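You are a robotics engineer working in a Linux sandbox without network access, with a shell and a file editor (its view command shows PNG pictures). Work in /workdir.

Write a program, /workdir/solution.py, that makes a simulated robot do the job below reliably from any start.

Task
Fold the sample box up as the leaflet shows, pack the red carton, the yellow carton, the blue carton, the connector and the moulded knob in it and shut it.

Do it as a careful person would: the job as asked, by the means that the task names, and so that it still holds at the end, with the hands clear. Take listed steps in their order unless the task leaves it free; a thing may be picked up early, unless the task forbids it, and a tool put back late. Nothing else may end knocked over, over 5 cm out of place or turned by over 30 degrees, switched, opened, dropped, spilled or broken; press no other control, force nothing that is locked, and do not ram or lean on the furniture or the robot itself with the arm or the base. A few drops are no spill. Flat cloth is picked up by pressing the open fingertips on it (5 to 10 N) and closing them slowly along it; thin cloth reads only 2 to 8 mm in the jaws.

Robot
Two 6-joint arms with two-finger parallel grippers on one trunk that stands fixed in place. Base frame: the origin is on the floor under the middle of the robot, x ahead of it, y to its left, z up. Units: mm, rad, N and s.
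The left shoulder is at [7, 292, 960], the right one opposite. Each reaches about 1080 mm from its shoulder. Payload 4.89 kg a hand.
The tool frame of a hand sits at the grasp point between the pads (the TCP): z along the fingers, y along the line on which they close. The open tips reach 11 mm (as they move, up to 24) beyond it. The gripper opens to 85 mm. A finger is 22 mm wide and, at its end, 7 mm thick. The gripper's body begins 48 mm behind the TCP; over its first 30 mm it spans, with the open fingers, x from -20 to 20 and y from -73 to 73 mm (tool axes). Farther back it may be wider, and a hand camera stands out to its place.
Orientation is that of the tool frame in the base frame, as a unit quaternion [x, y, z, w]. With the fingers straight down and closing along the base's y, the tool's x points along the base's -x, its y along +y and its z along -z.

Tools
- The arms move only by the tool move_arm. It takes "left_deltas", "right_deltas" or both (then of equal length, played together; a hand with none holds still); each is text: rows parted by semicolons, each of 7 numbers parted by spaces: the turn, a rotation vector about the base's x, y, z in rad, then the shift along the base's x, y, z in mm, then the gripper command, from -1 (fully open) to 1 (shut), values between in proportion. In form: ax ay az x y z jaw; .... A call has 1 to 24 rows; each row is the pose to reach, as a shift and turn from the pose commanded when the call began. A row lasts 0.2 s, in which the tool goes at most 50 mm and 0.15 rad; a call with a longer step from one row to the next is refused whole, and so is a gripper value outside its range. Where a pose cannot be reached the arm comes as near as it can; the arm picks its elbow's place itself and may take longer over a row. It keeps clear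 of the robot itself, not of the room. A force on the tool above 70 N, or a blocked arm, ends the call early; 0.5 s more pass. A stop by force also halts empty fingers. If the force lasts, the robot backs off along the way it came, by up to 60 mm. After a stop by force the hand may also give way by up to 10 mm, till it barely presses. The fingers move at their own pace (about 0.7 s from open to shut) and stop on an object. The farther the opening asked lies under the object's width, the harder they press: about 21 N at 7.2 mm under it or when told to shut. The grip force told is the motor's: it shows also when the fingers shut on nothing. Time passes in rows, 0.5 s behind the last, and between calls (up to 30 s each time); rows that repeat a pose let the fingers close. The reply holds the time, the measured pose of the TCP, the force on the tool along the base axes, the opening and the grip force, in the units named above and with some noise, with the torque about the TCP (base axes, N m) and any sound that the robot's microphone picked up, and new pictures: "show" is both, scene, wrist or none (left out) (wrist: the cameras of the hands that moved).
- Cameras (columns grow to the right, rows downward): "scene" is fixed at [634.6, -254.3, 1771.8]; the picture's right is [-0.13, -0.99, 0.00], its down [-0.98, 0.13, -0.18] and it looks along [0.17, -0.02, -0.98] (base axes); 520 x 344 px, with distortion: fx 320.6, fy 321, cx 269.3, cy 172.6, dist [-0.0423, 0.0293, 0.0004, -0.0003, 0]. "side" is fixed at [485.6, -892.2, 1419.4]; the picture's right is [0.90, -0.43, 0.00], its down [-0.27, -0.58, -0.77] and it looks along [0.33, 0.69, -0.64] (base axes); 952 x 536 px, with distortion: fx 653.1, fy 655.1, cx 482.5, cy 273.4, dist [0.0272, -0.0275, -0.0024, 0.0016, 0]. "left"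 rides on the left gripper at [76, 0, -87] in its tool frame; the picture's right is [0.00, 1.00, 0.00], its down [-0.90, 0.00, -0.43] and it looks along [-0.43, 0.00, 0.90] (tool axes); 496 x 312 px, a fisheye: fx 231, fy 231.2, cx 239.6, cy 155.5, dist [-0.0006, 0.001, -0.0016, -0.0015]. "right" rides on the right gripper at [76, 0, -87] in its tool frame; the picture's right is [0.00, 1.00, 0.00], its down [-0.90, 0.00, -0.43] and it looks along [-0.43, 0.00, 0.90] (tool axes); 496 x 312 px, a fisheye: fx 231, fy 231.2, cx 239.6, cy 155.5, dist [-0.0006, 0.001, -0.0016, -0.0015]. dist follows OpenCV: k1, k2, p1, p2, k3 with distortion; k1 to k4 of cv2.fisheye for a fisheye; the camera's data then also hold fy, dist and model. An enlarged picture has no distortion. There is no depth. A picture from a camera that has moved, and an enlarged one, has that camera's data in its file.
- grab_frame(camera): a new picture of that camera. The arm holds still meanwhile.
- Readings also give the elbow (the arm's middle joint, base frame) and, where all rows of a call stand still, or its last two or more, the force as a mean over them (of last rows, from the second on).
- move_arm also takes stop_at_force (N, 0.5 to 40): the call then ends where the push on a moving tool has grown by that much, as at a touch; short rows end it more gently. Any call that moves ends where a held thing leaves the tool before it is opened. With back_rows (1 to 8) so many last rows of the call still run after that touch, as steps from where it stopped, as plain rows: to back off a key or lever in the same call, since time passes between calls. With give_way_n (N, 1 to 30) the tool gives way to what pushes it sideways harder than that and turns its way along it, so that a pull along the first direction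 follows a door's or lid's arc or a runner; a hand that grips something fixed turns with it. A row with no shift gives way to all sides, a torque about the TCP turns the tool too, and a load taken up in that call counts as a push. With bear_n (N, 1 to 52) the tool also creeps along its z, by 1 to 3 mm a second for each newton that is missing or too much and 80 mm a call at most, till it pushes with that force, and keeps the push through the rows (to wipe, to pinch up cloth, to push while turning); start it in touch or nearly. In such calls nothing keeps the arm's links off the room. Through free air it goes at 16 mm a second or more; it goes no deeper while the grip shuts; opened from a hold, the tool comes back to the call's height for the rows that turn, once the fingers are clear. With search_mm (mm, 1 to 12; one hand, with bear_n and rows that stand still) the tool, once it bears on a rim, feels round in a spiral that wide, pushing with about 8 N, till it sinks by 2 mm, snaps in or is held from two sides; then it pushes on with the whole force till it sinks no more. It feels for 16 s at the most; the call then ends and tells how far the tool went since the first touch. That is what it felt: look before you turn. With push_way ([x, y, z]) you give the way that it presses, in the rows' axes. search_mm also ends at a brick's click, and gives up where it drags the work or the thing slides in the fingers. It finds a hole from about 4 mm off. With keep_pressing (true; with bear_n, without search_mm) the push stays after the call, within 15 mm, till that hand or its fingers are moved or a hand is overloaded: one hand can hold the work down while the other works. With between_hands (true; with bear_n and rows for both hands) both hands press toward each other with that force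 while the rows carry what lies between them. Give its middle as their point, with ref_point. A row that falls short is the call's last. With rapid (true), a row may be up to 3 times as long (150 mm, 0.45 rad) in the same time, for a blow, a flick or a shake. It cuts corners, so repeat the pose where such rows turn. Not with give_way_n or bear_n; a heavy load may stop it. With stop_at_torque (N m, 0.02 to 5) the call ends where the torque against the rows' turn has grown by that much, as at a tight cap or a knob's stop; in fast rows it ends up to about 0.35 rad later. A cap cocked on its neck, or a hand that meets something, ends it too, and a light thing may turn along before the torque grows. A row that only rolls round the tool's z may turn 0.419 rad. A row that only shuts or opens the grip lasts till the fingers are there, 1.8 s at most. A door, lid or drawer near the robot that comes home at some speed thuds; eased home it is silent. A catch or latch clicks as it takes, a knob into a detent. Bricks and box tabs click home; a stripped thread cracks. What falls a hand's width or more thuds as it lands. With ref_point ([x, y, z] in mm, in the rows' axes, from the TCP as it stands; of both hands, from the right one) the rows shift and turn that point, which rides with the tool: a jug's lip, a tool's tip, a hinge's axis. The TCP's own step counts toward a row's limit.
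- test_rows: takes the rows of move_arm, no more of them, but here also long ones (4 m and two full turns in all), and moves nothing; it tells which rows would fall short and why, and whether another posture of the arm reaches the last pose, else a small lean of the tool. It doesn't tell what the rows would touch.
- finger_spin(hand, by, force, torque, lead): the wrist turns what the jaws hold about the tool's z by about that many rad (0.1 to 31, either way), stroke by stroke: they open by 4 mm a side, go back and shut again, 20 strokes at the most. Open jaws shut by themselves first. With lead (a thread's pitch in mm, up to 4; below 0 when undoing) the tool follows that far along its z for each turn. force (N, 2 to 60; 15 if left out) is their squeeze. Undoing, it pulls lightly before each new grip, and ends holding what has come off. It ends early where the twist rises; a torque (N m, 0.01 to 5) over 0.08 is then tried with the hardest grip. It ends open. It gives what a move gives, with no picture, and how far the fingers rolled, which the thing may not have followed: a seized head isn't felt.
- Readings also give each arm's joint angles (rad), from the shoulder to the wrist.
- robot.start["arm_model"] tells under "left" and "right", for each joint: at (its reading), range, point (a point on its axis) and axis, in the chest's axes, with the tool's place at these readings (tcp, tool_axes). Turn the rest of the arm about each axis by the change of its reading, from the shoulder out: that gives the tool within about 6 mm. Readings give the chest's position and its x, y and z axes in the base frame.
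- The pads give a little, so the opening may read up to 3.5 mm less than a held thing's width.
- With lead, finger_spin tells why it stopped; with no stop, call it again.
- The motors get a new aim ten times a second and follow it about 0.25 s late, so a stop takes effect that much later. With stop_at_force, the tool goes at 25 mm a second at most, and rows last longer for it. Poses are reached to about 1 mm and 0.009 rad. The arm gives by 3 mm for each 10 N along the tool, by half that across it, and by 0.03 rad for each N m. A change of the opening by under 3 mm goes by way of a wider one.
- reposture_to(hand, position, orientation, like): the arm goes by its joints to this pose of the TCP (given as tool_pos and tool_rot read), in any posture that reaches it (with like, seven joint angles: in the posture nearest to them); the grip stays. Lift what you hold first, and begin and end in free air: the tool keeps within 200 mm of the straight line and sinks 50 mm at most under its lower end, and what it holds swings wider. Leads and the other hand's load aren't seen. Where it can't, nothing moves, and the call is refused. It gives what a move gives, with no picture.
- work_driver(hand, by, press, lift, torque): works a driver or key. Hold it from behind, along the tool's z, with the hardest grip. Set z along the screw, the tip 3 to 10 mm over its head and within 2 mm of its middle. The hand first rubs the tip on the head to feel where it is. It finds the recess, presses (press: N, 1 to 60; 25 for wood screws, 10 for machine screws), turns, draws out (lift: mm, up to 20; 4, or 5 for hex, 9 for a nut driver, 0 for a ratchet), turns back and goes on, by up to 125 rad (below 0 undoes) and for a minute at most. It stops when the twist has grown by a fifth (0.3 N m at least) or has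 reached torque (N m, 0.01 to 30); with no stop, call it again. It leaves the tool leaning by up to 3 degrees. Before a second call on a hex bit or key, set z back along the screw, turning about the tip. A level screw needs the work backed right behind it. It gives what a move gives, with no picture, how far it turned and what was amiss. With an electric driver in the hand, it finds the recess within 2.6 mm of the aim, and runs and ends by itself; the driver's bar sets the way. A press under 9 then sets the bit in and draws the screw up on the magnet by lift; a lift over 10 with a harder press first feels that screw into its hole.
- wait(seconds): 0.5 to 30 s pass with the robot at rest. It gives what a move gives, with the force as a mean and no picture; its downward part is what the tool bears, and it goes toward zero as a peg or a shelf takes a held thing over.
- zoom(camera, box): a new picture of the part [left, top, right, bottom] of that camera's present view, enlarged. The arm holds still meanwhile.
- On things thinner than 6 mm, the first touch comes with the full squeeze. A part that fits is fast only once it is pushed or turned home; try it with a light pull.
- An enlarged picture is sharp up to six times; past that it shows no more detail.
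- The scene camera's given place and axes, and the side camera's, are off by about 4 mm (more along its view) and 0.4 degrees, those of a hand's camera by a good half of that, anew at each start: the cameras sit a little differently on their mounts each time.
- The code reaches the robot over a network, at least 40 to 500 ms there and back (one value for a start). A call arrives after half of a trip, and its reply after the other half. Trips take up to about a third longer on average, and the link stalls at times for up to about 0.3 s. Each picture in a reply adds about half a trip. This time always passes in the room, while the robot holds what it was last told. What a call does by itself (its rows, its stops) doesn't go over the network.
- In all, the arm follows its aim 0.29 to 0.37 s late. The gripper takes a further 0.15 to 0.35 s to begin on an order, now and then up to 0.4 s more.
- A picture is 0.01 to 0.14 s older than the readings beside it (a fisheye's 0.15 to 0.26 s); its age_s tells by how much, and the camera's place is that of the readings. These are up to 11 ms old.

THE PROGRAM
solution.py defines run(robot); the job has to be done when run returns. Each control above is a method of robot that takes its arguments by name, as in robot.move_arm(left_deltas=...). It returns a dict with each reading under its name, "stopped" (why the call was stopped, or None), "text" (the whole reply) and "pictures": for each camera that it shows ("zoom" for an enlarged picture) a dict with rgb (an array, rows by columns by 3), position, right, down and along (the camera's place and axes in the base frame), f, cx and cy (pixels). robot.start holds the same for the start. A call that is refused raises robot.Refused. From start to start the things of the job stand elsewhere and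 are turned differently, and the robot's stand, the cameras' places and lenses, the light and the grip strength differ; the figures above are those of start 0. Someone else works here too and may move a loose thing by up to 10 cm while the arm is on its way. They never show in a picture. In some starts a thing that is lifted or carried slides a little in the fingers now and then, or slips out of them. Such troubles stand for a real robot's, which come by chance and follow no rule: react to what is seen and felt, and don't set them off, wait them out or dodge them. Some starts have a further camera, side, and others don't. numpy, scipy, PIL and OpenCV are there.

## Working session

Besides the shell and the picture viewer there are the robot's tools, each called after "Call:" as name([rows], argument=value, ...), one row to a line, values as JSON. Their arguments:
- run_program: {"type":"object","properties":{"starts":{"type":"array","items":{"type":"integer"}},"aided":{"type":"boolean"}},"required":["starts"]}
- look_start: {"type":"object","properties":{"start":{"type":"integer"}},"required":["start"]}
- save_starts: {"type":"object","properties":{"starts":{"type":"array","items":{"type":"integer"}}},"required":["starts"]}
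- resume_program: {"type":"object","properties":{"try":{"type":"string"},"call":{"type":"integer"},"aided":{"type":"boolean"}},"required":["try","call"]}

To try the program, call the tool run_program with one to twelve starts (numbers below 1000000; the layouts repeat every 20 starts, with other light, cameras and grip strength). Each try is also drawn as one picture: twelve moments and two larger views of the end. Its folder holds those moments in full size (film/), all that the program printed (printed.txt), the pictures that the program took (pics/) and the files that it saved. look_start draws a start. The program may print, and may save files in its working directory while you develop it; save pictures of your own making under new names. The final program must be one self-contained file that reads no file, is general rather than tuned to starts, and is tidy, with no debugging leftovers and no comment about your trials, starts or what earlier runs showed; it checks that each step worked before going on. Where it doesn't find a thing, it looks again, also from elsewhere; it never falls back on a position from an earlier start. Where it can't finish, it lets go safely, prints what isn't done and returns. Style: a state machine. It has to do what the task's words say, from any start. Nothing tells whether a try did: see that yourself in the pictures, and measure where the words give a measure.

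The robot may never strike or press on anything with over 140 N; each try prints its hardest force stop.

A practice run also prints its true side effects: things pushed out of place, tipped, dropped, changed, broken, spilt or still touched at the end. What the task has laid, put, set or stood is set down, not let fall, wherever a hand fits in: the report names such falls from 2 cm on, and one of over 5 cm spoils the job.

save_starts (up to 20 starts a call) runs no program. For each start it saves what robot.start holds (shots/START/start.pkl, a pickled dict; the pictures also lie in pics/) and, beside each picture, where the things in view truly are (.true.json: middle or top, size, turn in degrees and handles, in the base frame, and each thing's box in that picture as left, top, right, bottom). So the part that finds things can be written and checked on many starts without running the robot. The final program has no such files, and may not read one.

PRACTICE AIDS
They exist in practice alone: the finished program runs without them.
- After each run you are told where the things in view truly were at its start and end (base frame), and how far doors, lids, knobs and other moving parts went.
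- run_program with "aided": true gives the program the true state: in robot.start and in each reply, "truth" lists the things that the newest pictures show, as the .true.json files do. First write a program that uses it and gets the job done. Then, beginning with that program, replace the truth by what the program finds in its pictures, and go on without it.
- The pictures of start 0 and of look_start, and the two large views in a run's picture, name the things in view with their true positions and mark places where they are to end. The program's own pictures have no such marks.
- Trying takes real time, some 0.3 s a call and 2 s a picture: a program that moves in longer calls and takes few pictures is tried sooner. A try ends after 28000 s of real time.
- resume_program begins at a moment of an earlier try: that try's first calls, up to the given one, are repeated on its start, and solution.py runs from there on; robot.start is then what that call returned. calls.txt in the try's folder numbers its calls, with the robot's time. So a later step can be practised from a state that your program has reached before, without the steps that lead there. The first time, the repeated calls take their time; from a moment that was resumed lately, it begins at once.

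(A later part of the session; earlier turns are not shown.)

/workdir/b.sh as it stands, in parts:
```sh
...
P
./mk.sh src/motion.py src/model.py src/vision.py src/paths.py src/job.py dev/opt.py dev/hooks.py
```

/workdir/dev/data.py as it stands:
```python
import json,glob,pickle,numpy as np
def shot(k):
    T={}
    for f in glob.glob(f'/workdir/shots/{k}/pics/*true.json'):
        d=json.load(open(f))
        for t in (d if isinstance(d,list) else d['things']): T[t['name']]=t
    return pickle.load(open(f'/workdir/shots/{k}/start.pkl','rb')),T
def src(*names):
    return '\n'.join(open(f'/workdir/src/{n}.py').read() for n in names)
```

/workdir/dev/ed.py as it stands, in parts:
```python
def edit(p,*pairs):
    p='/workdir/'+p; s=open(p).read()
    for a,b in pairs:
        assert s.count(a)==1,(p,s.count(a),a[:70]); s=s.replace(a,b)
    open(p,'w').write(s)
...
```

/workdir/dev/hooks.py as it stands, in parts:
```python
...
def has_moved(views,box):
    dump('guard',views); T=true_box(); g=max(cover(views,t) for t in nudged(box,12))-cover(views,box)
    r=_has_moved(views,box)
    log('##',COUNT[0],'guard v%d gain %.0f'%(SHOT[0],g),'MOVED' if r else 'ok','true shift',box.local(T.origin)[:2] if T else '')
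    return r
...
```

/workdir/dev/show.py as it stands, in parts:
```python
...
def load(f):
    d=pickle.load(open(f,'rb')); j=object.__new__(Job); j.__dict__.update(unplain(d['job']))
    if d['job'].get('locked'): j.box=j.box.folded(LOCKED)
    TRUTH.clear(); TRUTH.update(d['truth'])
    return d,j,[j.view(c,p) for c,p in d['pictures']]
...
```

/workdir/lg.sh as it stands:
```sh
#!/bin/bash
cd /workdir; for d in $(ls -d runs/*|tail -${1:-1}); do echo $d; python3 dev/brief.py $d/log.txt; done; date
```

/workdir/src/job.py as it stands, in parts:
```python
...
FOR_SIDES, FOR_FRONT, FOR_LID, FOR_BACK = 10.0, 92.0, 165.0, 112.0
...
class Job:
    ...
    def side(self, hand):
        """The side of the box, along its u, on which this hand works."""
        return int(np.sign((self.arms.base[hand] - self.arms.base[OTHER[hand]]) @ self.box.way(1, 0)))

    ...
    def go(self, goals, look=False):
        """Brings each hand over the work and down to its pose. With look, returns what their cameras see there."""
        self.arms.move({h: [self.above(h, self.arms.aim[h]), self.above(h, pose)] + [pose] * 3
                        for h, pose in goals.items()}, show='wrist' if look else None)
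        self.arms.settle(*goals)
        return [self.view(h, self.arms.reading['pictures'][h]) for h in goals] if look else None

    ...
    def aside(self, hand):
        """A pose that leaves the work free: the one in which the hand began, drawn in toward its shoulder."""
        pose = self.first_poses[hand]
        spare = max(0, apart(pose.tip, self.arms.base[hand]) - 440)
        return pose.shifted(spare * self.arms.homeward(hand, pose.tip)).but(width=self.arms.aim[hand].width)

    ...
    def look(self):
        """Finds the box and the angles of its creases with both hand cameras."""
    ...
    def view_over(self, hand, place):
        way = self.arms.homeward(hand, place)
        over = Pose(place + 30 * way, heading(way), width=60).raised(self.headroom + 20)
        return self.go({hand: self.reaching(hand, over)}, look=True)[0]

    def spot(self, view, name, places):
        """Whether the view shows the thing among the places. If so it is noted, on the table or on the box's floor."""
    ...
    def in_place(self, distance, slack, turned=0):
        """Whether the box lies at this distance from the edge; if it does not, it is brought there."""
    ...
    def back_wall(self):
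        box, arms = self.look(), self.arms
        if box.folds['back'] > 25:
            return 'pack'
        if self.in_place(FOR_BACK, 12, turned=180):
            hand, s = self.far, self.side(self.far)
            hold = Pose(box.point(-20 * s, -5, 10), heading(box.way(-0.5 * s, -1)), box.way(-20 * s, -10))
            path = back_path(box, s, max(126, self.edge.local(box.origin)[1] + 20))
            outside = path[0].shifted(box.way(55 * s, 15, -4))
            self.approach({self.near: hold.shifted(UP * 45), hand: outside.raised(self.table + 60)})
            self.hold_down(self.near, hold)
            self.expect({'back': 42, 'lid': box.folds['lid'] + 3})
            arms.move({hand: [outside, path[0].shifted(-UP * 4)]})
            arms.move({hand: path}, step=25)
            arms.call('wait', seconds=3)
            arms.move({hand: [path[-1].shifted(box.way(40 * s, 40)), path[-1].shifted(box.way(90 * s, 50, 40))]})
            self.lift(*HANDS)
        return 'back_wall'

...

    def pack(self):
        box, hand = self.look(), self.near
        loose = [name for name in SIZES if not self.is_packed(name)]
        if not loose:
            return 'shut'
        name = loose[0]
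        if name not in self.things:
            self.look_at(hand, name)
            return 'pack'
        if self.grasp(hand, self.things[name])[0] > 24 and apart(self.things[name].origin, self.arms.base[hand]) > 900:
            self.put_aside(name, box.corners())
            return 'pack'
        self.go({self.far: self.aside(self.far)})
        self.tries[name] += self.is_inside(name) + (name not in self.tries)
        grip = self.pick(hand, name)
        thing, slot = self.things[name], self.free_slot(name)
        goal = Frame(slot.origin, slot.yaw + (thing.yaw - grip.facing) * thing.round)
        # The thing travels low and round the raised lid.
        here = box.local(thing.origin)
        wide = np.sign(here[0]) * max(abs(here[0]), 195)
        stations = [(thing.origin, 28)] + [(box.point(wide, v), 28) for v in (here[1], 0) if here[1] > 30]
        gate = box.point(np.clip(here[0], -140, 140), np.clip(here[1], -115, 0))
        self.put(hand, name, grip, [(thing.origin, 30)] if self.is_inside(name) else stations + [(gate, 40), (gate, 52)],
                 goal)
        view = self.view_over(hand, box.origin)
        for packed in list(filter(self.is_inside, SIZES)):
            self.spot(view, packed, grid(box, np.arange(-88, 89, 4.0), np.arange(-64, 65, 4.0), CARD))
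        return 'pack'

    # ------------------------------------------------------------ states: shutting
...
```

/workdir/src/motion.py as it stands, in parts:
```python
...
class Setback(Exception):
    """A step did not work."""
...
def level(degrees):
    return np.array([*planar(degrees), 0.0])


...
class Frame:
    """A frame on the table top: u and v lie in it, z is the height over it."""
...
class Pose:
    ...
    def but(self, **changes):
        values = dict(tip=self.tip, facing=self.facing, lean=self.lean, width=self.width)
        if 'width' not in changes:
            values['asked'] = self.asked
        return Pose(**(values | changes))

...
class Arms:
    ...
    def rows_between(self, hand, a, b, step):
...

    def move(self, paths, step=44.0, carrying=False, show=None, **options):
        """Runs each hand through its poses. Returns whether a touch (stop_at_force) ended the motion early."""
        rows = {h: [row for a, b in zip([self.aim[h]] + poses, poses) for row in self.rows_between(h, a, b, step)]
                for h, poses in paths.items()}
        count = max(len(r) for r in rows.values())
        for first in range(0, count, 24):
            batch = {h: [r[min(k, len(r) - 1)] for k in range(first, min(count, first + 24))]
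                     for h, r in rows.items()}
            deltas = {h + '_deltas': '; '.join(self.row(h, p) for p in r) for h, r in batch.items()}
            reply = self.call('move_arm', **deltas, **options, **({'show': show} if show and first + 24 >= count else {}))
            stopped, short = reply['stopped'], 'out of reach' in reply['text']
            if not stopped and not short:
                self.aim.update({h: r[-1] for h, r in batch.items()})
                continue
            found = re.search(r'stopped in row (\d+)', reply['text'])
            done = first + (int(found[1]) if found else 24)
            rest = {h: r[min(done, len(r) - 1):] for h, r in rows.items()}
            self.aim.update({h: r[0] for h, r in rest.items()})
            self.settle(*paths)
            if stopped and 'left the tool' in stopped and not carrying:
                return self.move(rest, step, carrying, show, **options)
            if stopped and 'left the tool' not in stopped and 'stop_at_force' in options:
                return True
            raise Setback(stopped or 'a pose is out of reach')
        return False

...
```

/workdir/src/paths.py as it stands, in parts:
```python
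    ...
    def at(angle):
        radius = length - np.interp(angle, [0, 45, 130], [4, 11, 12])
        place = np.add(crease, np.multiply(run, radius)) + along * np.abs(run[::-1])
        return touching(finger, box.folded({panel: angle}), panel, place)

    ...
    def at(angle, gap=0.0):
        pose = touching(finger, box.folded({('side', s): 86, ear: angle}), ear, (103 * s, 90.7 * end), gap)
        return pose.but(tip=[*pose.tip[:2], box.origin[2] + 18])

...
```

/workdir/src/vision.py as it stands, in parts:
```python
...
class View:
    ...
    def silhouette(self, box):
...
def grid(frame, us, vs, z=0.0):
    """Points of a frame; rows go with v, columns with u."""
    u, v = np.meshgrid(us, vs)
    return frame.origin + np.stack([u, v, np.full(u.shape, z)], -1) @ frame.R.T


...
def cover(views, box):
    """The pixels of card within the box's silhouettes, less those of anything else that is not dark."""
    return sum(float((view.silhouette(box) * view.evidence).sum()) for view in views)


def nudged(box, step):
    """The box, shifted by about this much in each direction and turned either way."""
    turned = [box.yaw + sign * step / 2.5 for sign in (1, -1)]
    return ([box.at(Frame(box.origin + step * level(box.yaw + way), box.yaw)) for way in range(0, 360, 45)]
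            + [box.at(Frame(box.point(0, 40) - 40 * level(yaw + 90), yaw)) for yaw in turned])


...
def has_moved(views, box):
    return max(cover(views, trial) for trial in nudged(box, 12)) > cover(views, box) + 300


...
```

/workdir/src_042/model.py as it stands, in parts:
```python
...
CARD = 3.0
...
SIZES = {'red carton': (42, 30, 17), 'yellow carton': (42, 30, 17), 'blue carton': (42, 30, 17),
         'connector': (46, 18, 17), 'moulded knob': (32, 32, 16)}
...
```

```bash
cd /workdir && cp -r src src_044; ./lg.sh 12 | cut -c1-900
```

```text
runs/044_start200
find@0 {edge q1.00 [ 591.5 -276.4] -90.4}
calibrate@7 q0.76 at [ 734.3 -281.3 739.8] -48.1 | seen {'left': [-0.31, 2.5, -3.01, 0.28, 0.12, 0.18], 'right': [2.37, -0.65, -3.13, 0.13, -0.15, -0.07], 'scene': [-1.32, -0.14, 2.28, 0.12, -0.29, 0.0]} {edge q0.65 [ 590.7 -276.4] -90.2}
make_room@12
sides@18 L.55 @26 L.71 @34 L.55
ears@35 @45 L.59 @56 L.67
front_wall@57 @62 L.57 <79 heard: click, click> @83 L.61
turn_round@84 @90 L.60
lid_flaps@92 @99 L.62 @107 L.65 @115 L.63
back_wall@116 @121 L.69 @130 L.72
pack@131 @144 L.70 @157 L.70 @170 L.68 @183 L.71 @196 L.68
shut@197 @202 L.66 <206 stopped in row 18 (right hand): the held thing left the tool> @222 L.53 {end call 223 t618} 
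   
runs/044_start201
find@0 {edge q1.00 [ 592.4 -149.7] -89.8}
calibrate@6 q0.76 at [ 751.9 -161.6 739.5] -73.9 | seen {'left': [0.7, -1.85, 2.94, -0.09, -0.23, -0.03], 'right': [2.07, -0.51, -1.81, 0.13, -0.17, -0.01], 'scene': [3.7, 2.56, -7.24, 0.42, -0.12, -0.23]} {edge q0.50 [ 590.9 -150.7] -90.1}
make_room@11
sides@17 L.74 @25 L.78 @33 L.58
ears@34 @44 L.72 @55 L.79
front_wall@56 @61 L.77 <70 stopped in row 3 (right hand): the held thing left the tool> <78 heard: click, click> @82 L.61
turn_round@83 @89 L.71
lid_flaps@91 @98 L.76 @106 L.81 @114 L.79
back_wall@115 @120 L.80 @129 L.76
pack@130 @142 L.82 @155 L.71 {SETBACK Setback('the blue carton is not in the jaws') [1620, 1409, 1331]} @165 L.78 @179 L.76 @192 L.78 @205 L.81
shut@206 @211 L.80 @230 L.61 {end call 231 t731} 
   
runs/044_start202
find@0 {edge q1.00 [558. 281.6] -45.1}
calibrate@7 q0.80 at [653.6 363.5 739.7] -24.9 | seen {'left': [-1.1, 0.61, 0.63, 0.18, 0.08, 0.12], 'right': [-0.38, 0.76, 0.02, 0.24, -0.23, -0.03], 'scene': [1.0, -1.93, -1.07, 0.25, -0.43, 0.24]} {edge q0.51 [555.7 279.3] -45.1}
make_room@13
sides@19 L.65 @27 L.72 @35 L.73
ears@36 @46 L.70 @57 L.76
front_wall@58 @63 L.65 <81 heard: click, click> @85 L.55
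turn_round@86 @92 L.72
lid_flaps@94 @101 L.77 @109 L.60 @117 L.75
back_wall@118 @123 L.75 <128 stopped in row 4 (right hand): the arm was blocked (forearm on something outside)> {SETBACK Setback('stopped in row 4 (right hand): the arm was blocked (forearm on something outside); the commanded pose is now the measured one') [1620, 1282,} <129 the right forearm leant on something, up to 10 N hardest press of base, trunk or arm so far: 31 N stops so far: 1> <130 the right forearm leant on something, up to 38 N hardest press of base, trunk or arm so far: 36 N stops so far: 1> <131 stopped in row 2 (right hand): the arm was blocked> @131 <132 stopped in row 3 (right hand): the arm was blocked> {SETBACK Setback('stopped in row 3 (right hand): the arm was blocked; the commanded pose is now the measured one') [1620, 1271, 936, 880, 245]} <133 stopped in row 3 (right hand): the arm was blocked (forearm on something outside)> @133 <134 stopped in row 3 (right han
   
runs/044_start203
find@0 {edge q1.00 [ 584.2 -207.4] -89.9}
calibrate@7 q0.80 at [ 717. -213.9 739.6] -105.7 | seen {'left': [-0.41, 1.19, 0.51, 0.04, 0.05, -0.06], 'right': [0.19, 1.25, 0.66, -0.16, -0.01, -0.1], 'scene': [3.32, -0.95, 5.38, -0.05, -0.31, -0.18]} {edge q0.56 [ 591.3 -207.1] -90.1}
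make_room@12
sides@17 L.85 @23 L.80 @31 L.82 @39 L.71
ears@40 @50 L.69 @61 L.75
front_wall@62 @67 L.70 <83 heard: click, click> @87 L.65
turn_round@88 @94 L.78
lid_flaps@96 @103 L.78 @111 L.82 @119 L.80
back_wall@120 @125 L.81 G(v43 48 ok) @134 L.80
pack@135 @147 L.76 @160 L.78 @173 L.79 @186 L.75 @199 L.84
shut@200 @205 L.80 @224 L.57 {end call 225 t595} 
   
runs/044_start204
find@0 {edge q1.00 [ 585.6 -255.1] -90.0}
calibrate@7 q0.79 at [ 772.4 -258.8 739.5] -107.2 | seen {'left': [1.83, 1.59, -4.08, 0.12, 0.02, 0.03], 'right': [-0.03, 2.62, 4.68, 0.16, -0.14, 0.06], 'scene': [3.47, 1.65, 4.76, 0.02, -0.16, 0.22]} {edge q0.38 [ 590.7 -254. ] -90.1}
make_room@12
sides@18 L.74 @26 L.79 @34 L.63
ears@35 @45 L.68 @56 L.59
front_wall@57 @62 L.69 <79 heard: click, click> @83 L.68
turn_round@84 @90 L.75
lid_flaps@92 @99 L.79 @107 L.82 @115 L.85
back_wall@116 @121 L.82 G(v41 1061 MOVED) {SETBACK Setback('the box seems to have moved') [1620, 1279, 958]} @126 L.81 G(v43 814 MOVED) @135 L.82
pack@136 @148 L.80 @161 L.81 @174 L.74 @187 L.83 @200 L.79
shut@201 @206 L.75 @225 L.64 {end call 226 t668} 
   
runs/044_start205
find@0 {edge q1.00 [ 595.1 -157. ] -90.2}
calibrate@7 q0.79 at [ 743.7 -166.6 739.8] -65.7 | seen {'left': [-0.82, 1.93, -1.13, -0.1, 0.03, -0.11], 'right': [0.28, -1.84, 0.24, 0.02, -0.01, -0.59], 'scene': [0.41, -0.24, 2.76, 0.24, -0.5, -0.28]} {edge q0.51 [ 590.5 -157. ] -90.4}
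make_room@12
sides@17 L.67 @25 L.74 @33 L.66
ears@34 @44 L.65 @55 L.72
front_wall@56 @61 L.67 <77 heard: click, click> @81 L.60
turn_round@82 @88 L.75
lid_flaps@90 @97 L.78 @105 L.80 @113 L.78
back_wall@114 @119 L.76 @128 L.76
pack@129 @141 L.75 @154 L.81 @167 L.75 @180 L.79 @193 L.77
shut@194 @199 L.73 @218 L.58 {end call 219 t632} 
   
runs/044_start206
find@0 {edge q1.00 [ 598.5 -184.6] -90.1}
calibrate@6 q0.78 at [ 763.5 -194.6 739.6] -113.0 | seen {'left': [2.97, 1.21, 4.73, 0.3, 0.24, 0.06], 'right': [1.24, 2.51, 4.16, -0.05, 0.09, 0.11], 'scene': [5.62, 0.96, -6.69, 0.42, -0.11, 0.09]} {edge q0.40 [ 590.1 -184.9] -90.1}
make_room@11
sides@17 L.65 @25 L.71 @33 L.60
ears@34 @44 L.71 @55 L.76
front_wall@56 @61 L.63 <69 stopped in row 6 (right hand): the held thing left the tool> <71 stopped in row 3 (right hand): the held thing left the tool> <79 heard: click, click> @83 L.61
turn_round@84 @90 L.70
lid_flaps@92 @99 L.76 @107 L.82 @115 L.67
back_wall@116 @121 L.73 @130 L.79
pack@131 @143 L.77 @156 L.76 @169 L.76 <179 stopped in row 2 (right hand): the held thing left the tool> {SETBACK Setback('stopped in row 2 (right hand): the held thing left the tool; the commanded pose is now the measured one') [1620, 1417, 1345, 245]} @182 L.78 @195 L.78
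shut@196 @201 L.75 <205 stopped in row 18 (right hand): the held thing left the tool> @221 L.69 {end call 222 t598} 
   
runs/044_start207
find@0 {edge q0.93 [ 586.6 -303.4] -90.5}
calibrate@6 q0.83 at [ 755.6 -292.9 739.5] -61.2 | seen {'left': [-1.18, -0.58, -4.41, -0.01, -0.07, -0.44], 'right': [3.05, 1.55, 1.87, 0.4, 0.11, -0.15], 'scene': [-7.38, 0.43, -1.5, 0.01, 0.26, 0.0]} {edge q0.51 [ 590.5 -303.3] -90.1}
make_room@11
sides@17 L.72 @25 L.76 @33 L.68
ears@34 @44 L.69 @55 L.74
front_wall@56 @61 L.85 <77 heard: click, click> @81 L.58
turn_round@82 @88 L.81
lid_flaps@90 @97 L.77 @105 L.83 @113 L.72
back_wall@114 @119 L.77 G(v41 883 MOVED) {SETBACK Setback('the box seems to have moved') [1620, 1279, 958]} @124 L.75 G(v43 674 MOVED) @133 L.79
pack@134 @147 L.80 @161 L.77 {SETBACK Setback('the blue carton is not in the jaws') [1620, 1409, 1331]} @171 L.79 @184 L.79 @197 L.79 @210 L.78
shut@211 @216 L.73 @235 L.63 {end call 236 t689} 
   
runs/044_start209
find@0 {edge q1.00 [ 640.8 -280.5] -90.1}
calibrate@6 q0.79 at [ 808.4 -278.8 739.6] -85.8 | seen {'left': [-0.57, 0.53, -2.48, 0.18, -0.02, 0.08], 'right': [-0.71, -1.95, 7.31, 0.07, -0.13, 0.01], 'scene': [-2.16, 1.03, -1.22, 0.05, -0.11, -0.13]} {edge q0.37 [ 639.9 -280.4] -90.5}
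make_room@11
sides@17 L.69 @25 L.77 @33 L.66
ears@34 @44 L.71 @55 L.63
front_wall@56 @61 L.76 <70 stopped in row 3 (right hand): the held thing left the tool> <79 heard: click, click> @83 L.65
turn_round@84 @90 L.73
lid_flaps@92 @99 L.72 @107 L.67 @115 L.74
back_wall@116 @121 L.75 G(v41 10 ok) @130 L.77
pack@131 @144 L.78 @157 L.79 @171 L.77 @183 L.74 @196 L.81 fit(v85  moulded q0.05 ) {SETBACK Setback('the moulded knob has moved') [1620, 1409, 1321]} @201 L.79 @214 L.72
shut@215 @220 L.79 @239 L.55 {end call 240 t665} 
   
runs/044_start210
find@0 {edge q1.00 [ 642.4 -286.7] -90.4}
calibrate@6 q0.74 at [ 816.6 -285.8 739.6] -72.1 | seen {'left': [0.81, 0.67, 0.48, 0.14, -0.03, 0.01], 'right': [-0.92, -0.44, -4.3, 0.14, 0.19, -0.28], 'scene': [-0.82, -1.87, -2.46, 0.09, 0.08, 0.1]} {edge q0.34 [ 641.6 -286.7] -90.3}
make_room@11 @22
sides@28 L.73 @34 L.75 @42 L.79 @50 L.69
ears@51 @61 L.77 @72 L.69
front_wall@73 @78 L.77 <94 heard: click, click> @98 L.61
turn_round@99 @105 L.74
lid_flaps@107 @114 L.78 @122 L.81 @130 L.73
back_wall@131 @136 L.72 @145 L.83
pack@146 @159 L.78 @172 L.73 @186 L.79 @199 L.72 @212 L.82
shut@213 @231 L.64 {end call 232 t633} 
   
runs/044_start217
find@0 {edge q1.00 [ 587.4 -183.3] -90.3}
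calibrate@6 q0.76 at [ 778.8 -194.2 739.8] -97.9 | seen {'left': [-1.4, 1.49, -1.96, 0.21, -0.18, 0.16], 'right': [0.93, -1.04, -4.25, -0.18, -0.1, 0.2], 'scene': [3.31, -1.3, 1.85, -0.03, -0.39, 0.27]} {edge q0.39 [ 590.9 -183.2] -90.1}
make_room@11
sides@17 L.80 @25 L.83 @33 L.77
ears@34 @44 L.74 @55 L.69
front_wall@56 @61 L.81 <69 stopped in row 6 (right hand): the held thing left the tool> <78 heard: click, click> @82 L.67
turn_round@83 @89 L.75
lid_flaps@91 @98 L.73 @106 L.78 @114 L.85
back_wall@115 @120 L.78 @129 L.74
pack@130 @143 L.77 @156 L.76 @169 L.79 <177 stopped in row 8 (right hand): the held thing left the tool> {SETBACK Setback('stopped in row 8 (right hand): the held thing left the tool; the commanded pose is now the measured one') [1620, 1417, 1340, 245]} @180 L.80 @193 L.77 @206 L.79
shut@207 @212 L.71 @231 L.72 {end call 232 t669} 
   
runs/044_start222
find@0 {edge q1.00 [558. 270.8] -45.0}
calibrate@6 q0.77 at [653.4 362.8 739.7] -25.1 | seen {'left': [2.09, 3.9, 1.39, 0.13, -0.01, -0.03], 'right': [-1.04, -0.26, 1.92, -0.09, 0.01, -0.34], 'scene': [0.42, -2.47, -1.24, -0.1, -0.19, -0.16]} {edge q0.46 [561.3 273.9] -45.2}
make_room@12
sides@18 L.68 @26 L.71 @34 L.70
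ears@35 @45 L.73 @56 L.60
front_wall@57 @62 L.64 <79 heard: click, click> @83 L.67
turn_round@84 @90 L.73
lid_flaps@92 @99 L.67 @107 L.77 @115 L.77
back_wall@116 @121 L.73 <126 stopped in row 4 (right hand): the arm was blocked (forearm on something outside)> {SETBACK Setback('stopped in row 4 (right hand): the arm was blocked (forearm on something outside); the commanded pose is now the measured one') [1620, 1282,} <127 the right forearm leant on something, up to 9 N stops so far: 1> <128 stopped in row 3 (right hand): the arm was blocked> @128 <129 stopped in row 6 (right hand): the arm was blocked> {SETBACK Setback('stopped in row 6 (right hand): the arm was blocked; the commanded pose is now the measured one') [1620, 1271, 936, 880, 245]} <130 stopped in row 2 (right hand): the arm was blocked> @130 <131 the right forearm leant on something, up to 12 N stops so far: 4> L.80 <135 stopped in row 4 (right hand): the arm was blocked (forearm on something outside)> {SETBACK Setback('stopped in row 4 (right hand): the arm was blocked 
   
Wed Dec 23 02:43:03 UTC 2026
```

```bash
cd /workdir && sh='s/  */ /g; s/q6 [-0-9]*//g'; grep -A14 'call 169' runs/044_start206/log.txt | sed "$sh" | cut -c1-230; echo; grep -A22 'call 169' runs/044_start217/log.txt | sed "$sh" | cut -c1-230; echo;  grep -A24 'call 155' runs/044_start201/log.txt | sed "$sh" | cut -c1-200; echo; grep -A16 'call 123' runs/044_start202/log.txt | sed "$sh" | cut -c1-330
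```

```text
## ---- call 169 t470 pack
170 move t 473.9 l p[605.3 -73.3 924.6] F[ 0. 0.4 -0.2] w0.0  r p[ 604.5 -287.9 925.4] F[ 0. -0.2 0.3] w0.0  | 
## 170 look v66 q0.76 at [ 705.1 -180. 739.6] 89.9 | seen Ls89 Rs89 LF89 RF89 LB80 RB80 fw89 wt89 iw89 bw41 tk40 Lw92 Rw91 cpu0.2
171 move t 477.7 l p[ 408.4 149.5 1020.3] F[ 0.2 0.5 -0.3] w0.0  | 
172 move t 480.9 r p[707.1 14.6 943.4] F[-0.1 -0.2 0.7] w60.4  | 
## 172 search v67 right q0.45 connector [731.5 29.3 739.6] size (46, 18, 17) 
## 172 fit v68 q0.45 connector [731.6 29.1 739.6] size (46, 18, 17) 
173 move t 483.1 r p[731.4 28.2 803.5] F[-0.2 0.6 0.2] w38.4  | 
## 173 fit v69 q0.55 connector [730.8 29.1 739.6] size (46, 18, 17) 
174 move t 484.7 r p[730.7 28.5 766.9] F[ 0.2 -0.2 0.2] w38.4  | 
175 move t 486.6 r p[730.8 29.3 744.1] F[-0.5 0.5 0.1] w38.4  | 
176 move t 488.3 r p[730.3 27.9 743.6] F[ 1.1 -0.6 -0.1] w18.1  | 
177 move t 491.6 r p[ 728.4 -152.9 795.4] F[ 0.8 -0.2 0.2] w18.1  | 
178 move t 492.9 r p[ 727.9 -153. 769.8] F[-0.5 -1. 0.2] w0.0  | 
179 move t 493.7 r p[ 727.9 -152.9 769.9] F[0.5 0.4 0.2] w0.0  stopped in row 2 (right hand): the held thing left the tool; the commanded pose is now the measured one | 

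## ---- call 169 t499 pack
170 move t 503.4 l p[603.6 -77.5 921.7] F[ 0.7 0.4 -0.3] w0.1  r p[ 603.3 -290.8 923.9] F[ 0.1 -0.3 -1.3] w0.1  | 
## 170 look v66 q0.79 at [ 704.6 -183.9 739.8] 90.1 | seen Ls89 Rs89 LF89 RF89 LB80 RB80 fw89 wt89 iw89 bw41 tk38 Lw93 Rw87 cpu0.2
171 move t 507.5 l p[ 405.1 151.5 1016.8] F[ 0.4 -0.1 0.5] w0.1  | 
172 move t 511.0 r p[898.4 -63. 941.4] F[ 0.8 -0.2 -0.8] w60.3  | 
## 172 search v67 right q0.52 connector [928.3 -49.7 739.8] size (46, 18, 17) 
## 172 fit v68 q0.52 connector [928.5 -49.7 739.8] size (46, 18, 17) 
173 move t 515.4 r p[928.5 -50. 808.8] F[ 0.3 0.4 -0.1] w38.6  | 
## 173 fit v69 q0.45 connector [927.9 -48.1 739.8] size (46, 18, 17) 
174 move t 517.2 r p[927.5 -47.8 768.5] F[-0.3 0.4 -0.4] w38.6  | 
175 move t 519.1 r p[927.7 -51.2 746.9] F[0.8 0.1 0.8] w38.6  | 
176 move t 521.0 r p[927.9 -50.8 747.3] F[-1.2 0.4 -0.7] w18.9  | 
177 move t 523.2 r p[803. -71.5 798. ] F[-1.3 -0.3 0.6] w0.0  stopped in row 8 (right hand): the held thing left the tool; the commanded pose is now the measured one | 
## SETBACK Setback('stopped in row 8 (right hand): the held thing left the tool; the commanded pose is now the measured one') [1620, 1417, 1340, 245]
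178 move t 525.4 r p[803.9 -69.9 797.6] F[0. 0.4 0.4] w30.0  | 
179 move t 526.9 r p[801.8 -82.2 841.3] F[ 1.1 1.5 -0.5] w30.0  | 
180 move t 528.1 l p[ 405.8 151. 1016.7] F[-0.6 -0.1 0.1] w0.1  r p[800.3 -82.3 924.2] F[0.9 0. 0.5] w30.0  | 
## ---- call 180 t528 pack
181 move t 531.8 l p[603.4 -78.9 922.8] F[-0.1 -0.2 0. ] w0.1  r p[ 602.3 -291.7 925.1] F[-0.3 -0.5 -0.5] w0.0  | 
## 181 look v70 q0.80 at [ 704.4 -183.9 739.8] 90.0 | seen Ls89 Rs89 LF89 RF89 LB80 RB80 fw89 wt89 iw89 bw41 tk38 Lw93 Rw87 cpu0.2
182 move t 536.0 l p[ 407.4 151.7 1017.4] F[ 0.2 -0.1 0.2] w0.1  | 
183 move t 539.4 r p[901.2 -60.1 941.7] F[0.1 0. 0.5] w60.6  | 
## 183 search v71 right q0.51 connector [844.9 -56.7 739.8] size (46, 18, 17) 

## ---- call 155 t503 pack
156 move t 507.0 l p[605.1 -68.8 923.9] F[-1.1 0. -0.1] w0.1  r p[ 604.7 -284.8 924.5] F[-0.1 -0.6 0. ] w0.0  | 
## 156 look v56 q0.71 at [ 704.6 -176.7 739.5] 90.2 | seen Ls89 Rs89 LF89 RF89 LB80 RB80 fw89 wt89 iw89 bw40 tk43 Lw91 Rw91 cpu0.3
157 move t 511.6 l p[422. 170.8 991.9] F[-0.2 0. 1.1] w0.1  | 
158 move t 515.5 r p[ 842.1 -475.2 944.8] F[ 0. 0.4 -0.1] w60.1  | 
## 158 search v57 right q0.53 blue carton [ 872.2 -476.8 739.5] size (42, 30, 17) 
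## 158 fit v58 q0.53 blue carton [ 872.1 -476.8 739.5] size (42, 30, 17) 
159 move t 519.1 r p[ 871.7 -477.8 803.6] F[-0.4 -0.3 -0.7] w50.2  | 
## 159 fit v59 q0.67 blue carton [ 871.6 -476.5 739.5] size (42, 30, 17) 
160 move t 521.3 r p[ 871.8 -475.9 764.8] F[ 1.4 0.4 -0.2] w50.2  | 
161 move t 523.4 r p[ 871.9 -475.9 742.9] F[-0.3 -0.2 0.4] w50.2  | 
162 move t 525.5 r p[ 872. -476.1 742.3] F[0.3 0.2 0.1] w0.0  | 
## SETBACK Setback('the blue carton is not in the jaws') [1620, 1409, 1331]
163 move t 527.4 r p[ 871.9 -476.2 743.6] F[ 0.5 0. -0.7] w42.3  | 
164 move t 529.2 r p[ 870.9 -475.6 788.6] F[ 1.3 -0.7 0.9] w42.3  | 
165 move t 531.1 l p[422.1 170.8 991.9] F[-0.1 0.3 0.6] w0.1  r p[ 872. -477.1 924.7] F[-0.9 0.1 0.2] w42.3  | 
## ---- call 165 t531 pack
166 move t 535.8 l p[606. -68.9 925.3] F[-0.9 0.2 -0.3] w0.1  r p[ 604. -284.5 925.4] F[ 0.1 0. -0.1] w0.0  | 
## 166 look v60 q0.78 at [ 704.8 -177.2 739.5] 89.9 | seen Ls89 Rs89 LF89 RF89 LB80 RB80 fw89 wt89 iw89 bw40 tk43 Lw91 Rw91 cpu0.2
167 move t 540.4 l p[422.7 171.6 990.1] F[-0.6 -0.1 -0.8] w0.1  | 
168 move t 544.3 r p[ 842.1 -473.6 944. ] F[ 0.9 1. -0.6] w60.4  | 
## 168 search v61 right q0.47 blue carton [ 944. -445.5 739.5] size (42, 30, 17) 
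## 168 fit v62 q0.47 blue carton [ 944. -445.5 739.5] size (42, 30, 17) 
169 move t 548.4 r p[ 943.9 -444.7 802.6] F[ 0.7 -0.4 -0.1] w49.3  | 
## 169 fit v63 q0.72 blue carton [ 941.8 -445.8 739.5] size (42, 30, 17) 

## ---- call 123 t404 back_wall
124 move t 409.4 l p[467. 355. 899.2] F[-0.5 0.4 0.1] w0.0  r p[618.7 202.4 899.7] F[-0.5 -0.7 0.3] w0.0  | 
## 124 look v40 q0.75 at [628.7 364.9 739.7] 134.9 | seen Ls89 Rs89 LF89 RF89 LB80 RB80 fw89 wt89 iw89 tk36 Lw93 Rw89 cpu0.2
125 move t 414.6 l p[617.9 383.1 794.5] F[ 0.5 -0.3 0.5] w0.0  r p[605.1 179.8 799.5] F[ 0.4 0.6 -0.9] w0.0  | 
## 125 guard v41 gain -2454 ok true shift 
126 move t 416.7 l p[617.8 382.5 750.3] F[ 0.1 -0.4 0. ] w0.0  | 
127 move t 419.0 l p[617.9 382.7 745.5] F[-8.5 -5.4 37.5] w0.0  | 
128 move t 420.9 r p[606.6 180.9 728.8] F[0.1 0. 0.4] w0.0  stopped in row 4 (right hand): the arm was blocked (forearm on something outside); the commanded pose is now the measured one the right forearm leant on something, up to 65 N hardest press of base, trunk or arm so far: 31 N stops so far: 1 | 
## SETBACK Setback('stopped in row 4 (right hand): the arm was blocked (forearm on something outside); the commanded pose is now the measured one') [1620, 1282, 245]
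129 move t 422.6 l p[612.2 399.1 785.9] F[-0.2 0.8 -1.3] w0.0  the right forearm leant on something, up to 10 N hardest press of base, trunk or arm so far: 31 N stops so far: 1 | 
130 move t 424.2 r p[612.4 145.5 747.2] F[-1. 0. -0.4] w0.0  the right forearm leant on something, up to 38 N hardest press of base, trunk or arm so far: 36 N stops so far: 1 | 
131 move t 425.6 l p[611.7 398.7 796.1] F[ 0. -0.5 1.4] w0.0  r p[611.1 144.6 753.3] F[ 0.1 -1.5 0.2] w0.0  stopped in row 2 (right hand): the arm was blocked; the commanded pose is now the measured one the right forearm leant on something, up to 48 N hardest press of base, trunk or arm so far: 40 N stops so far: 2 | 
## ---- call 131 t426 back_wall
132 move t 427.1 l p[612.1 399.9 814.8] F[-1.1 0.1 -0.6] w0.0  r p[611.8 145.5 773.7] F[0.3 0.5 0. ] w0.0  stopped in row 3 (right hand): the arm was blocked; the commanded pose is now the measured one the right forearm leant on something, up to 23 N hardest press of base, trunk or arm so far: 40 N stops so far: 3 | 
## SETBACK Setback('stopped in row 3 (right hand): the arm was blocked; the commanded pose is now the measured one') [1620, 1271, 936, 880, 245]
133 move t 428.9 r p[606.7 140.7 776.4] F[ 0.1 -0.7 -0.1] w0.0  stopped in row 3 (right hand): the arm was blocked (forearm on something outside); the commanded pose is now the measured one the right forearm leant on something, up to 46 N hardest press of base, trunk or arm so far: 43 N stops so far: 4 | 
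## ---- call 133 t429 back_wall
```

View /workdir/runs/044_start222/film.png

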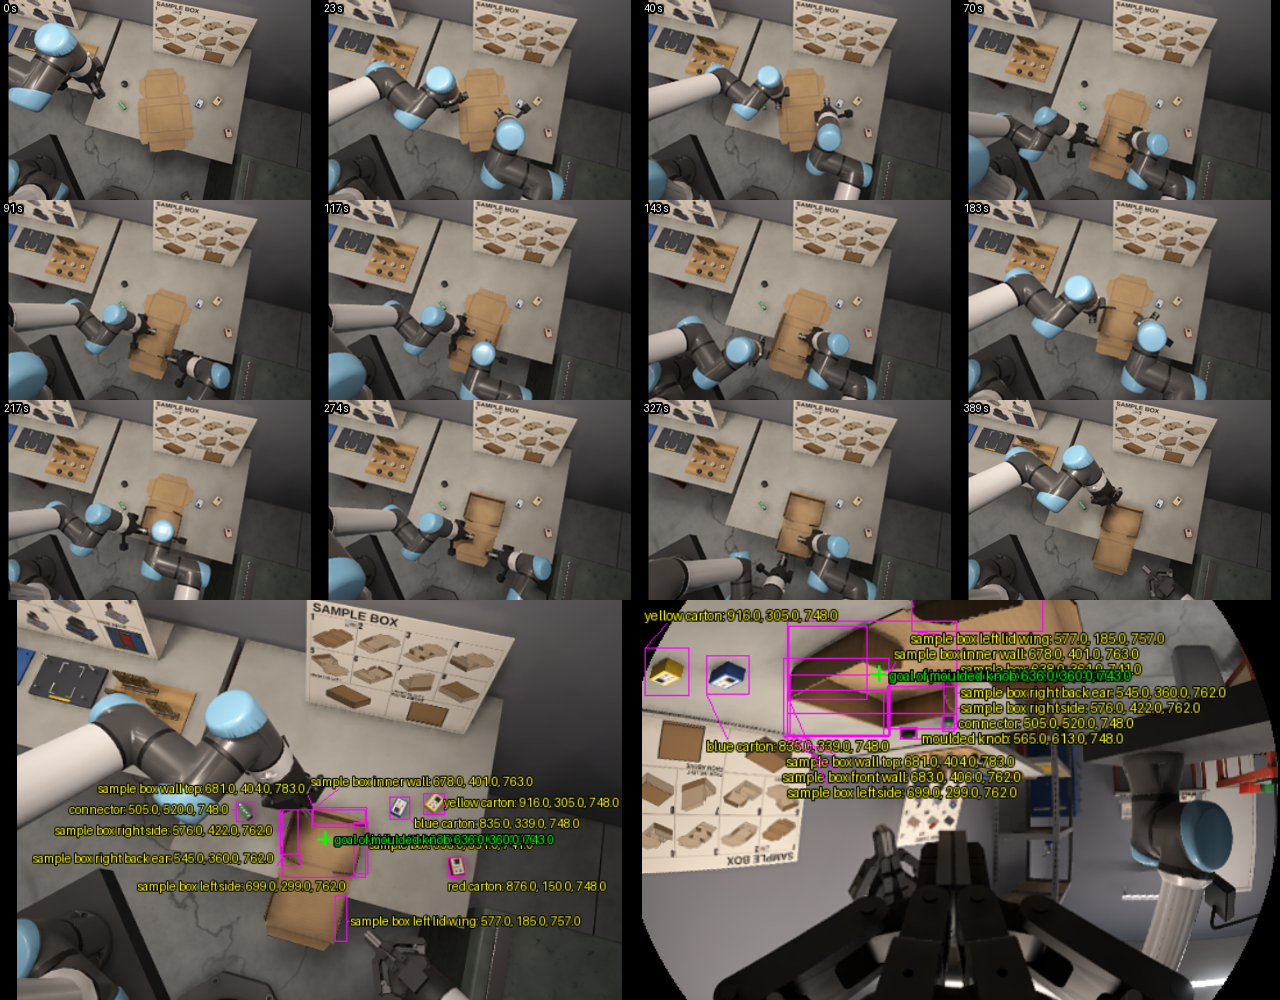

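```bash
cd /workdir && cat > /tmp/t7.py <<'E'
import sys; sys.path.insert(0,'/workdir/dev')
from show import *
rng=np.random.default_rng(0); rows=[]
for f in sorted(glob.glob('/workdir/runs/044_*/v*_guard.pkl'))[::2]+glob.glob('/workdir/runs/044_start20[47]/v04[13]_guard.pkl'):
    d,j,vs=load(f); r=[]
    for dist in (0,15,40,90):
        B=j.box.at(Frame(j.box.origin+dist*level(rng.uniform(0,360)),j.box.yaw))
        G=np.array([[cover([v],t)-cover([v],B) for v in vs] for t in nudged(B,12)])
        r+=[G.sum(1).max(),G.min(1).max()]
    rows.append(r)
    if r[0]>0 or r[1]>0: print(f[-30:],np.round(r))
rows=np.array(rows)
for k,dist in enumerate((0,15,40,90)): print(dist,'sum>300: %.2f'%(rows[:,2*k]>300).mean(),*['min>%d: %.2f'%(t,(rows[:,2*k+1]>t).mean()) for t in (-100,0,50,100)])
E
python3 /tmp/t7.py
```

```text
ns/044_start204/v041_guard.pkl [1061. -291. 4700. 1173. 6531.  902. 3227.  567.]
ns/044_start207/v041_guard.pkl [ 883. -212. 1613.  657. 3990.  380. 2794.  624.]
ns/044_start209/v041_guard.pkl [  10. -331. 5573. 1290. 4847. 1193. 2948.  656.]
ns/044_start207/v043_guard.pkl [ 674. -272. 4827. 1042. 4858.  868. 5747. 2358.]
ns/044_start207/v041_guard.pkl [ 883. -212. 6302. 1165. 4779.  314. 3380. 1458.]
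ns/044_start204/v043_guard.pkl [ 814. -309.  243.   36. 5432. 1043. 4524.  668.]
ns/044_start204/v041_guard.pkl [1061. -291. 6045.  678. 4800.  711. 3011.  494.]
0 sum>300: 0.06 min>-100: 0.00 min>0: 0.00 min>50: 0.00 min>100: 0.00
15 sum>300: 0.99 min>-100: 1.00 min>0: 1.00 min>50: 0.99 min>100: 0.99
40 sum>300: 1.00 min>-100: 1.00 min>0: 1.00 min>50: 1.00 min>100: 1.00
90 sum>300: 1.00 min>-100: 1.00 min>0: 1.00 min>50: 0.98 min>100: 0.98
```

```bash
cd /workdir && cat > /tmp/e4.py <<'E'
exec(open('/workdir/dev/ed.py').read())
edit('src/vision.py',
("""    return sum(float((view.silhouette(box) * view.evidence).sum()) for view in views)""",
 """    return sum(float((view.silhouette(box) * view.evidence).sum()) for view in views)"""),
("""    return max(cover(views, trial) for trial in nudged(box, 12)) > cover(views, box) + 300""",
 """    return any(all(cover([view], trial) > cover([view], box) for view in views) for trial in nudged(box, 12))"""))
edit('src/motion.py',
("""        rows = {h: [row for a, b in zip([self.aim[h]] + poses, poses) for row in self.rows_between(h, a, b, step)]
                for h, poses in paths.items()}
""","""        starts = dict(self.aim)
        rows = {h: [row for a, b in zip([starts[h]] + poses, poses) for row in self.rows_between(h, a, b, step)]
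                for h, poses in paths.items()}
"""),
("""    def move(self, paths, step=44.0, carrying=False, show=None, **options):
        \"\"\"Runs each hand through its poses. Returns whether a touch (stop_at_force) ended the motion early.\"\"\"""",
"""    def move(self, paths, step=44.0, carrying=False, retreating=False, show=None, **options):
        \"\"\"Runs each hand through its poses. Returns whether a touch (stop_at_force) ended the motion early.
        A blocked arm goes back the way it came.\"\"\""""),
("""                return self.move(rest, step, carrying, show, **options)
""","""                return self.move(rest, step, carrying, retreating, show, **options)
            if stopped and 'blocked' in stopped and not retreating:
                self.move({h: [p.but(width=self.aim[h].width, asked=self.aim[h].asked)
                               for p in r[:max(0, done - 3)][::-1] + [starts[h]]] for h, r in rows.items()},
                          retreating=True)
                raise Setback(stopped)
"""))
edit('src/job.py',
("""        if self.in_place(FOR_BACK, 12, turned=180):
            hand, s = self.far, self.side(self.far)
""","""        # The wrist leans far out over its side; turning the box keeps it away from the table's right end.
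        excess = self.station + (320 if self.far == 'right' else -320) - (self.ends[1] - 150)
        if self.in_place(FOR_BACK, 12, turned=180 - np.clip(excess / 5, 0, 30)):
            hand, s = self.far, self.side(self.far)
"""),
("""        box, hand = self.look(), self.near
        loose =""","""        box, hand = self.look(), self.near
        self.go({self.far: self.aside(self.far)})
        self.check_contents()
        loose ="""),
("""        self.go({self.far: self.aside(self.far)})
        self.tries[name] +=""","""        self.tries[name] +="""),
("""        view = self.view_over(hand, box.origin)
        for packed in list(filter(self.is_inside, SIZES)):
            self.spot(view, packed, grid(box, np.arange(-88, 89, 4.0), np.arange(-64, 65, 4.0), CARD))
        return 'pack'
""","""        return 'pack'
"""),
("""    def pack(self):
""","""    def check_contents(self):
        \"\"\"Looks into the box for the things that should be there.\"\"\"
        inside = list(filter(self.is_inside, SIZES))
        if inside:
            view = self.view_over(self.near, self.box.origin)
            for name in inside:
                self.spot(view, name, grid(self.box, np.arange(-88, 89, 4.0), np.arange(-64, 65, 4.0), CARD))

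    def pack(self):
"""))
edit('dev/hooks.py',("g=max(cover(views,t) for t in nudged(box,12))-cover(views,box)","g=max(min(cover([v],t)-cover([v],box) for v in views) for t in nudged(box,12))"))
E
python3 /tmp/e4.py && ./b.sh "dict(setbacks=3)" runs/044_start222/s116_back_wall.pkl
```

```text
(no output)
```

Call:
resume_program(try="044_start222", call=116)

```text
start 222: the program ran to its end; ended at 762 s after 155 calls; force stops 0; side effects: none; picture: runs/045_start222/film.png
truly, at the start (base frame, mm): sample box middle [653.0, 363.0, 741.0], turned -25.0 degrees; red carton middle [876.0, 150.0, 748.0], turned -112.0 degrees; sample box inside top [654.0, 365.0, 743.0], turned -25.0 degrees; yellow carton middle [916.0, 305.0, 748.0], turned -161.0 degrees; blue carton middle [835.0, 339.0, 748.0], turned 31.0 degrees; connector middle [505.0, 520.0, 748.0], turned -82.0 degrees; moulded knob middle [565.0, 613.0, 748.0], turned 91.0 degrees; sample box left back ear middle [592.0, 485.0, 741.0], turned to 0.0 degrees (shut 90.0, open 0.0); sample box left side middle [556.0, 409.0, 741.0], turned to 0.0 degrees (shut 90.0, open 0.0); sample box left lid wing middle [636.0, 556.0, 741.0], turned to 0.0 degrees (shut 90.0, open 0.0); sample box inner wall middle [598.0, 243.0, 741.0], turned to -0.0 degrees (shut 90.0, open 0.0); sample box left front ear middle [520.0, 330.0, 741.0], turned to -0.0 degrees (shut 90.0, open 0.0); sample box wall top middle [608.0, 265.0, 741.0], turned to -0.0 degrees (shut 90.0, open 0.0); sample box back wall middle [689.0, 440.0, 741.0], turned to -0.0 degrees (shut 90.0, open 0.0); sample box right front ear middle [714.0, 240.0, 741.0], turned to -0.0 degrees (shut 90.0, open 0.0); sample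 box lid middle [723.0, 512.0, 741.0], turned to -0.0 degrees (shut 90.0, open 0.0)
truly, at the end (base frame, mm): sample box middle [678.0, 347.0, 741.0], turned 103.0 degrees; red carton middle [679.0, 309.0, 751.0], turned 87.0 degrees; sample box inside top [677.0, 347.0, 743.0], turned 103.0 degrees; yellow carton middle [652.0, 349.0, 751.0], turned 110.0 degrees; blue carton middle [665.0, 398.0, 751.0], turned -91.0 degrees; connector middle [706.0, 325.0, 751.0], turned 102.0 degrees; moulded knob middle [696.0, 389.0, 751.0], turned 79.0 degrees; sample box left side middle [698.0, 262.0, 762.0], turned to 88.0 degrees (shut 90.0, open 0.0); sample box left front ear middle [751.0, 301.0, 763.0], turned to 89.7 degrees (shut 90.0, open 0.0); sample box wall top middle [738.0, 361.0, 784.0], turned to 74.1 degrees (shut 90.0, open 0.0); sample box lid flap middle [613.0, 332.0, 881.0], turned to 57.3 degrees (shut 90.0, open 0.0); sample box inner wall middle [734.0, 360.0, 764.0], turned to 104.5 degrees (shut 90.0, open 0.0); sample box front wall middle [741.0, 362.0, 762.0], turned to 89.6 degrees (shut 90.0, open 0.0); sample box left back ear middle [639.0, 272.0, 763.0], turned to 103.3 degrees (shut 90.0, open 0.0); sample box left lid wing middle [623.0, 250.0, 817.0], turned to 89.0 degrees (shut 90.0, open 0.0); sample box back wall middle [597.0, 328.0, 750.0], turned to 24.2 degrees (shut 90.0, open 0.0)
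truly, parts that move: sample box left back ear turns from 90 (shut) to 0 (open) degrees: 0 at the start, -9.2 to 172 on the way, 103.3 at the end; sample box left side turns from 90 (shut) to 0 (open) degrees: 0 at the start, -0.1 to 138.6 on the way, 88 at the end; sample box left lid wing turns from 90 (shut) to 0 (open) degrees: 0 at the start, 0 to 154.2 on the way, 89 at the end; sample box inner wall turns from 90 (shut) to 0 (open) degrees: -0 at the start, -0 to 123.8 on the way, 104.5 at the end; sample box left front ear turns from 90 (shut) to 0 (open) degrees: -0 at the start, -9.2 to 137.4 on the way, 89.7 at the end; sample box wall top turns from 90 (shut) to 0 (open) degrees: -0 at the start, -0 to 89.4 on the way, 74.1 at the end; sample box back wall turns from 90 (shut) to 0 (open) degrees: -0 at the start, -0.2 to 37 on the way, 24.2 at the end; sample box right front ear turns from 90 (shut) to 0 (open) degrees: -0 at the start, -4.1 to 141 on the way, 89.5 at the end
Trouble in shutting the lid: the box seems to have moved
Trouble in shutting the lid: the front wall is not in the jaws
Trouble in shutting the lid: the box seems to have moved
```

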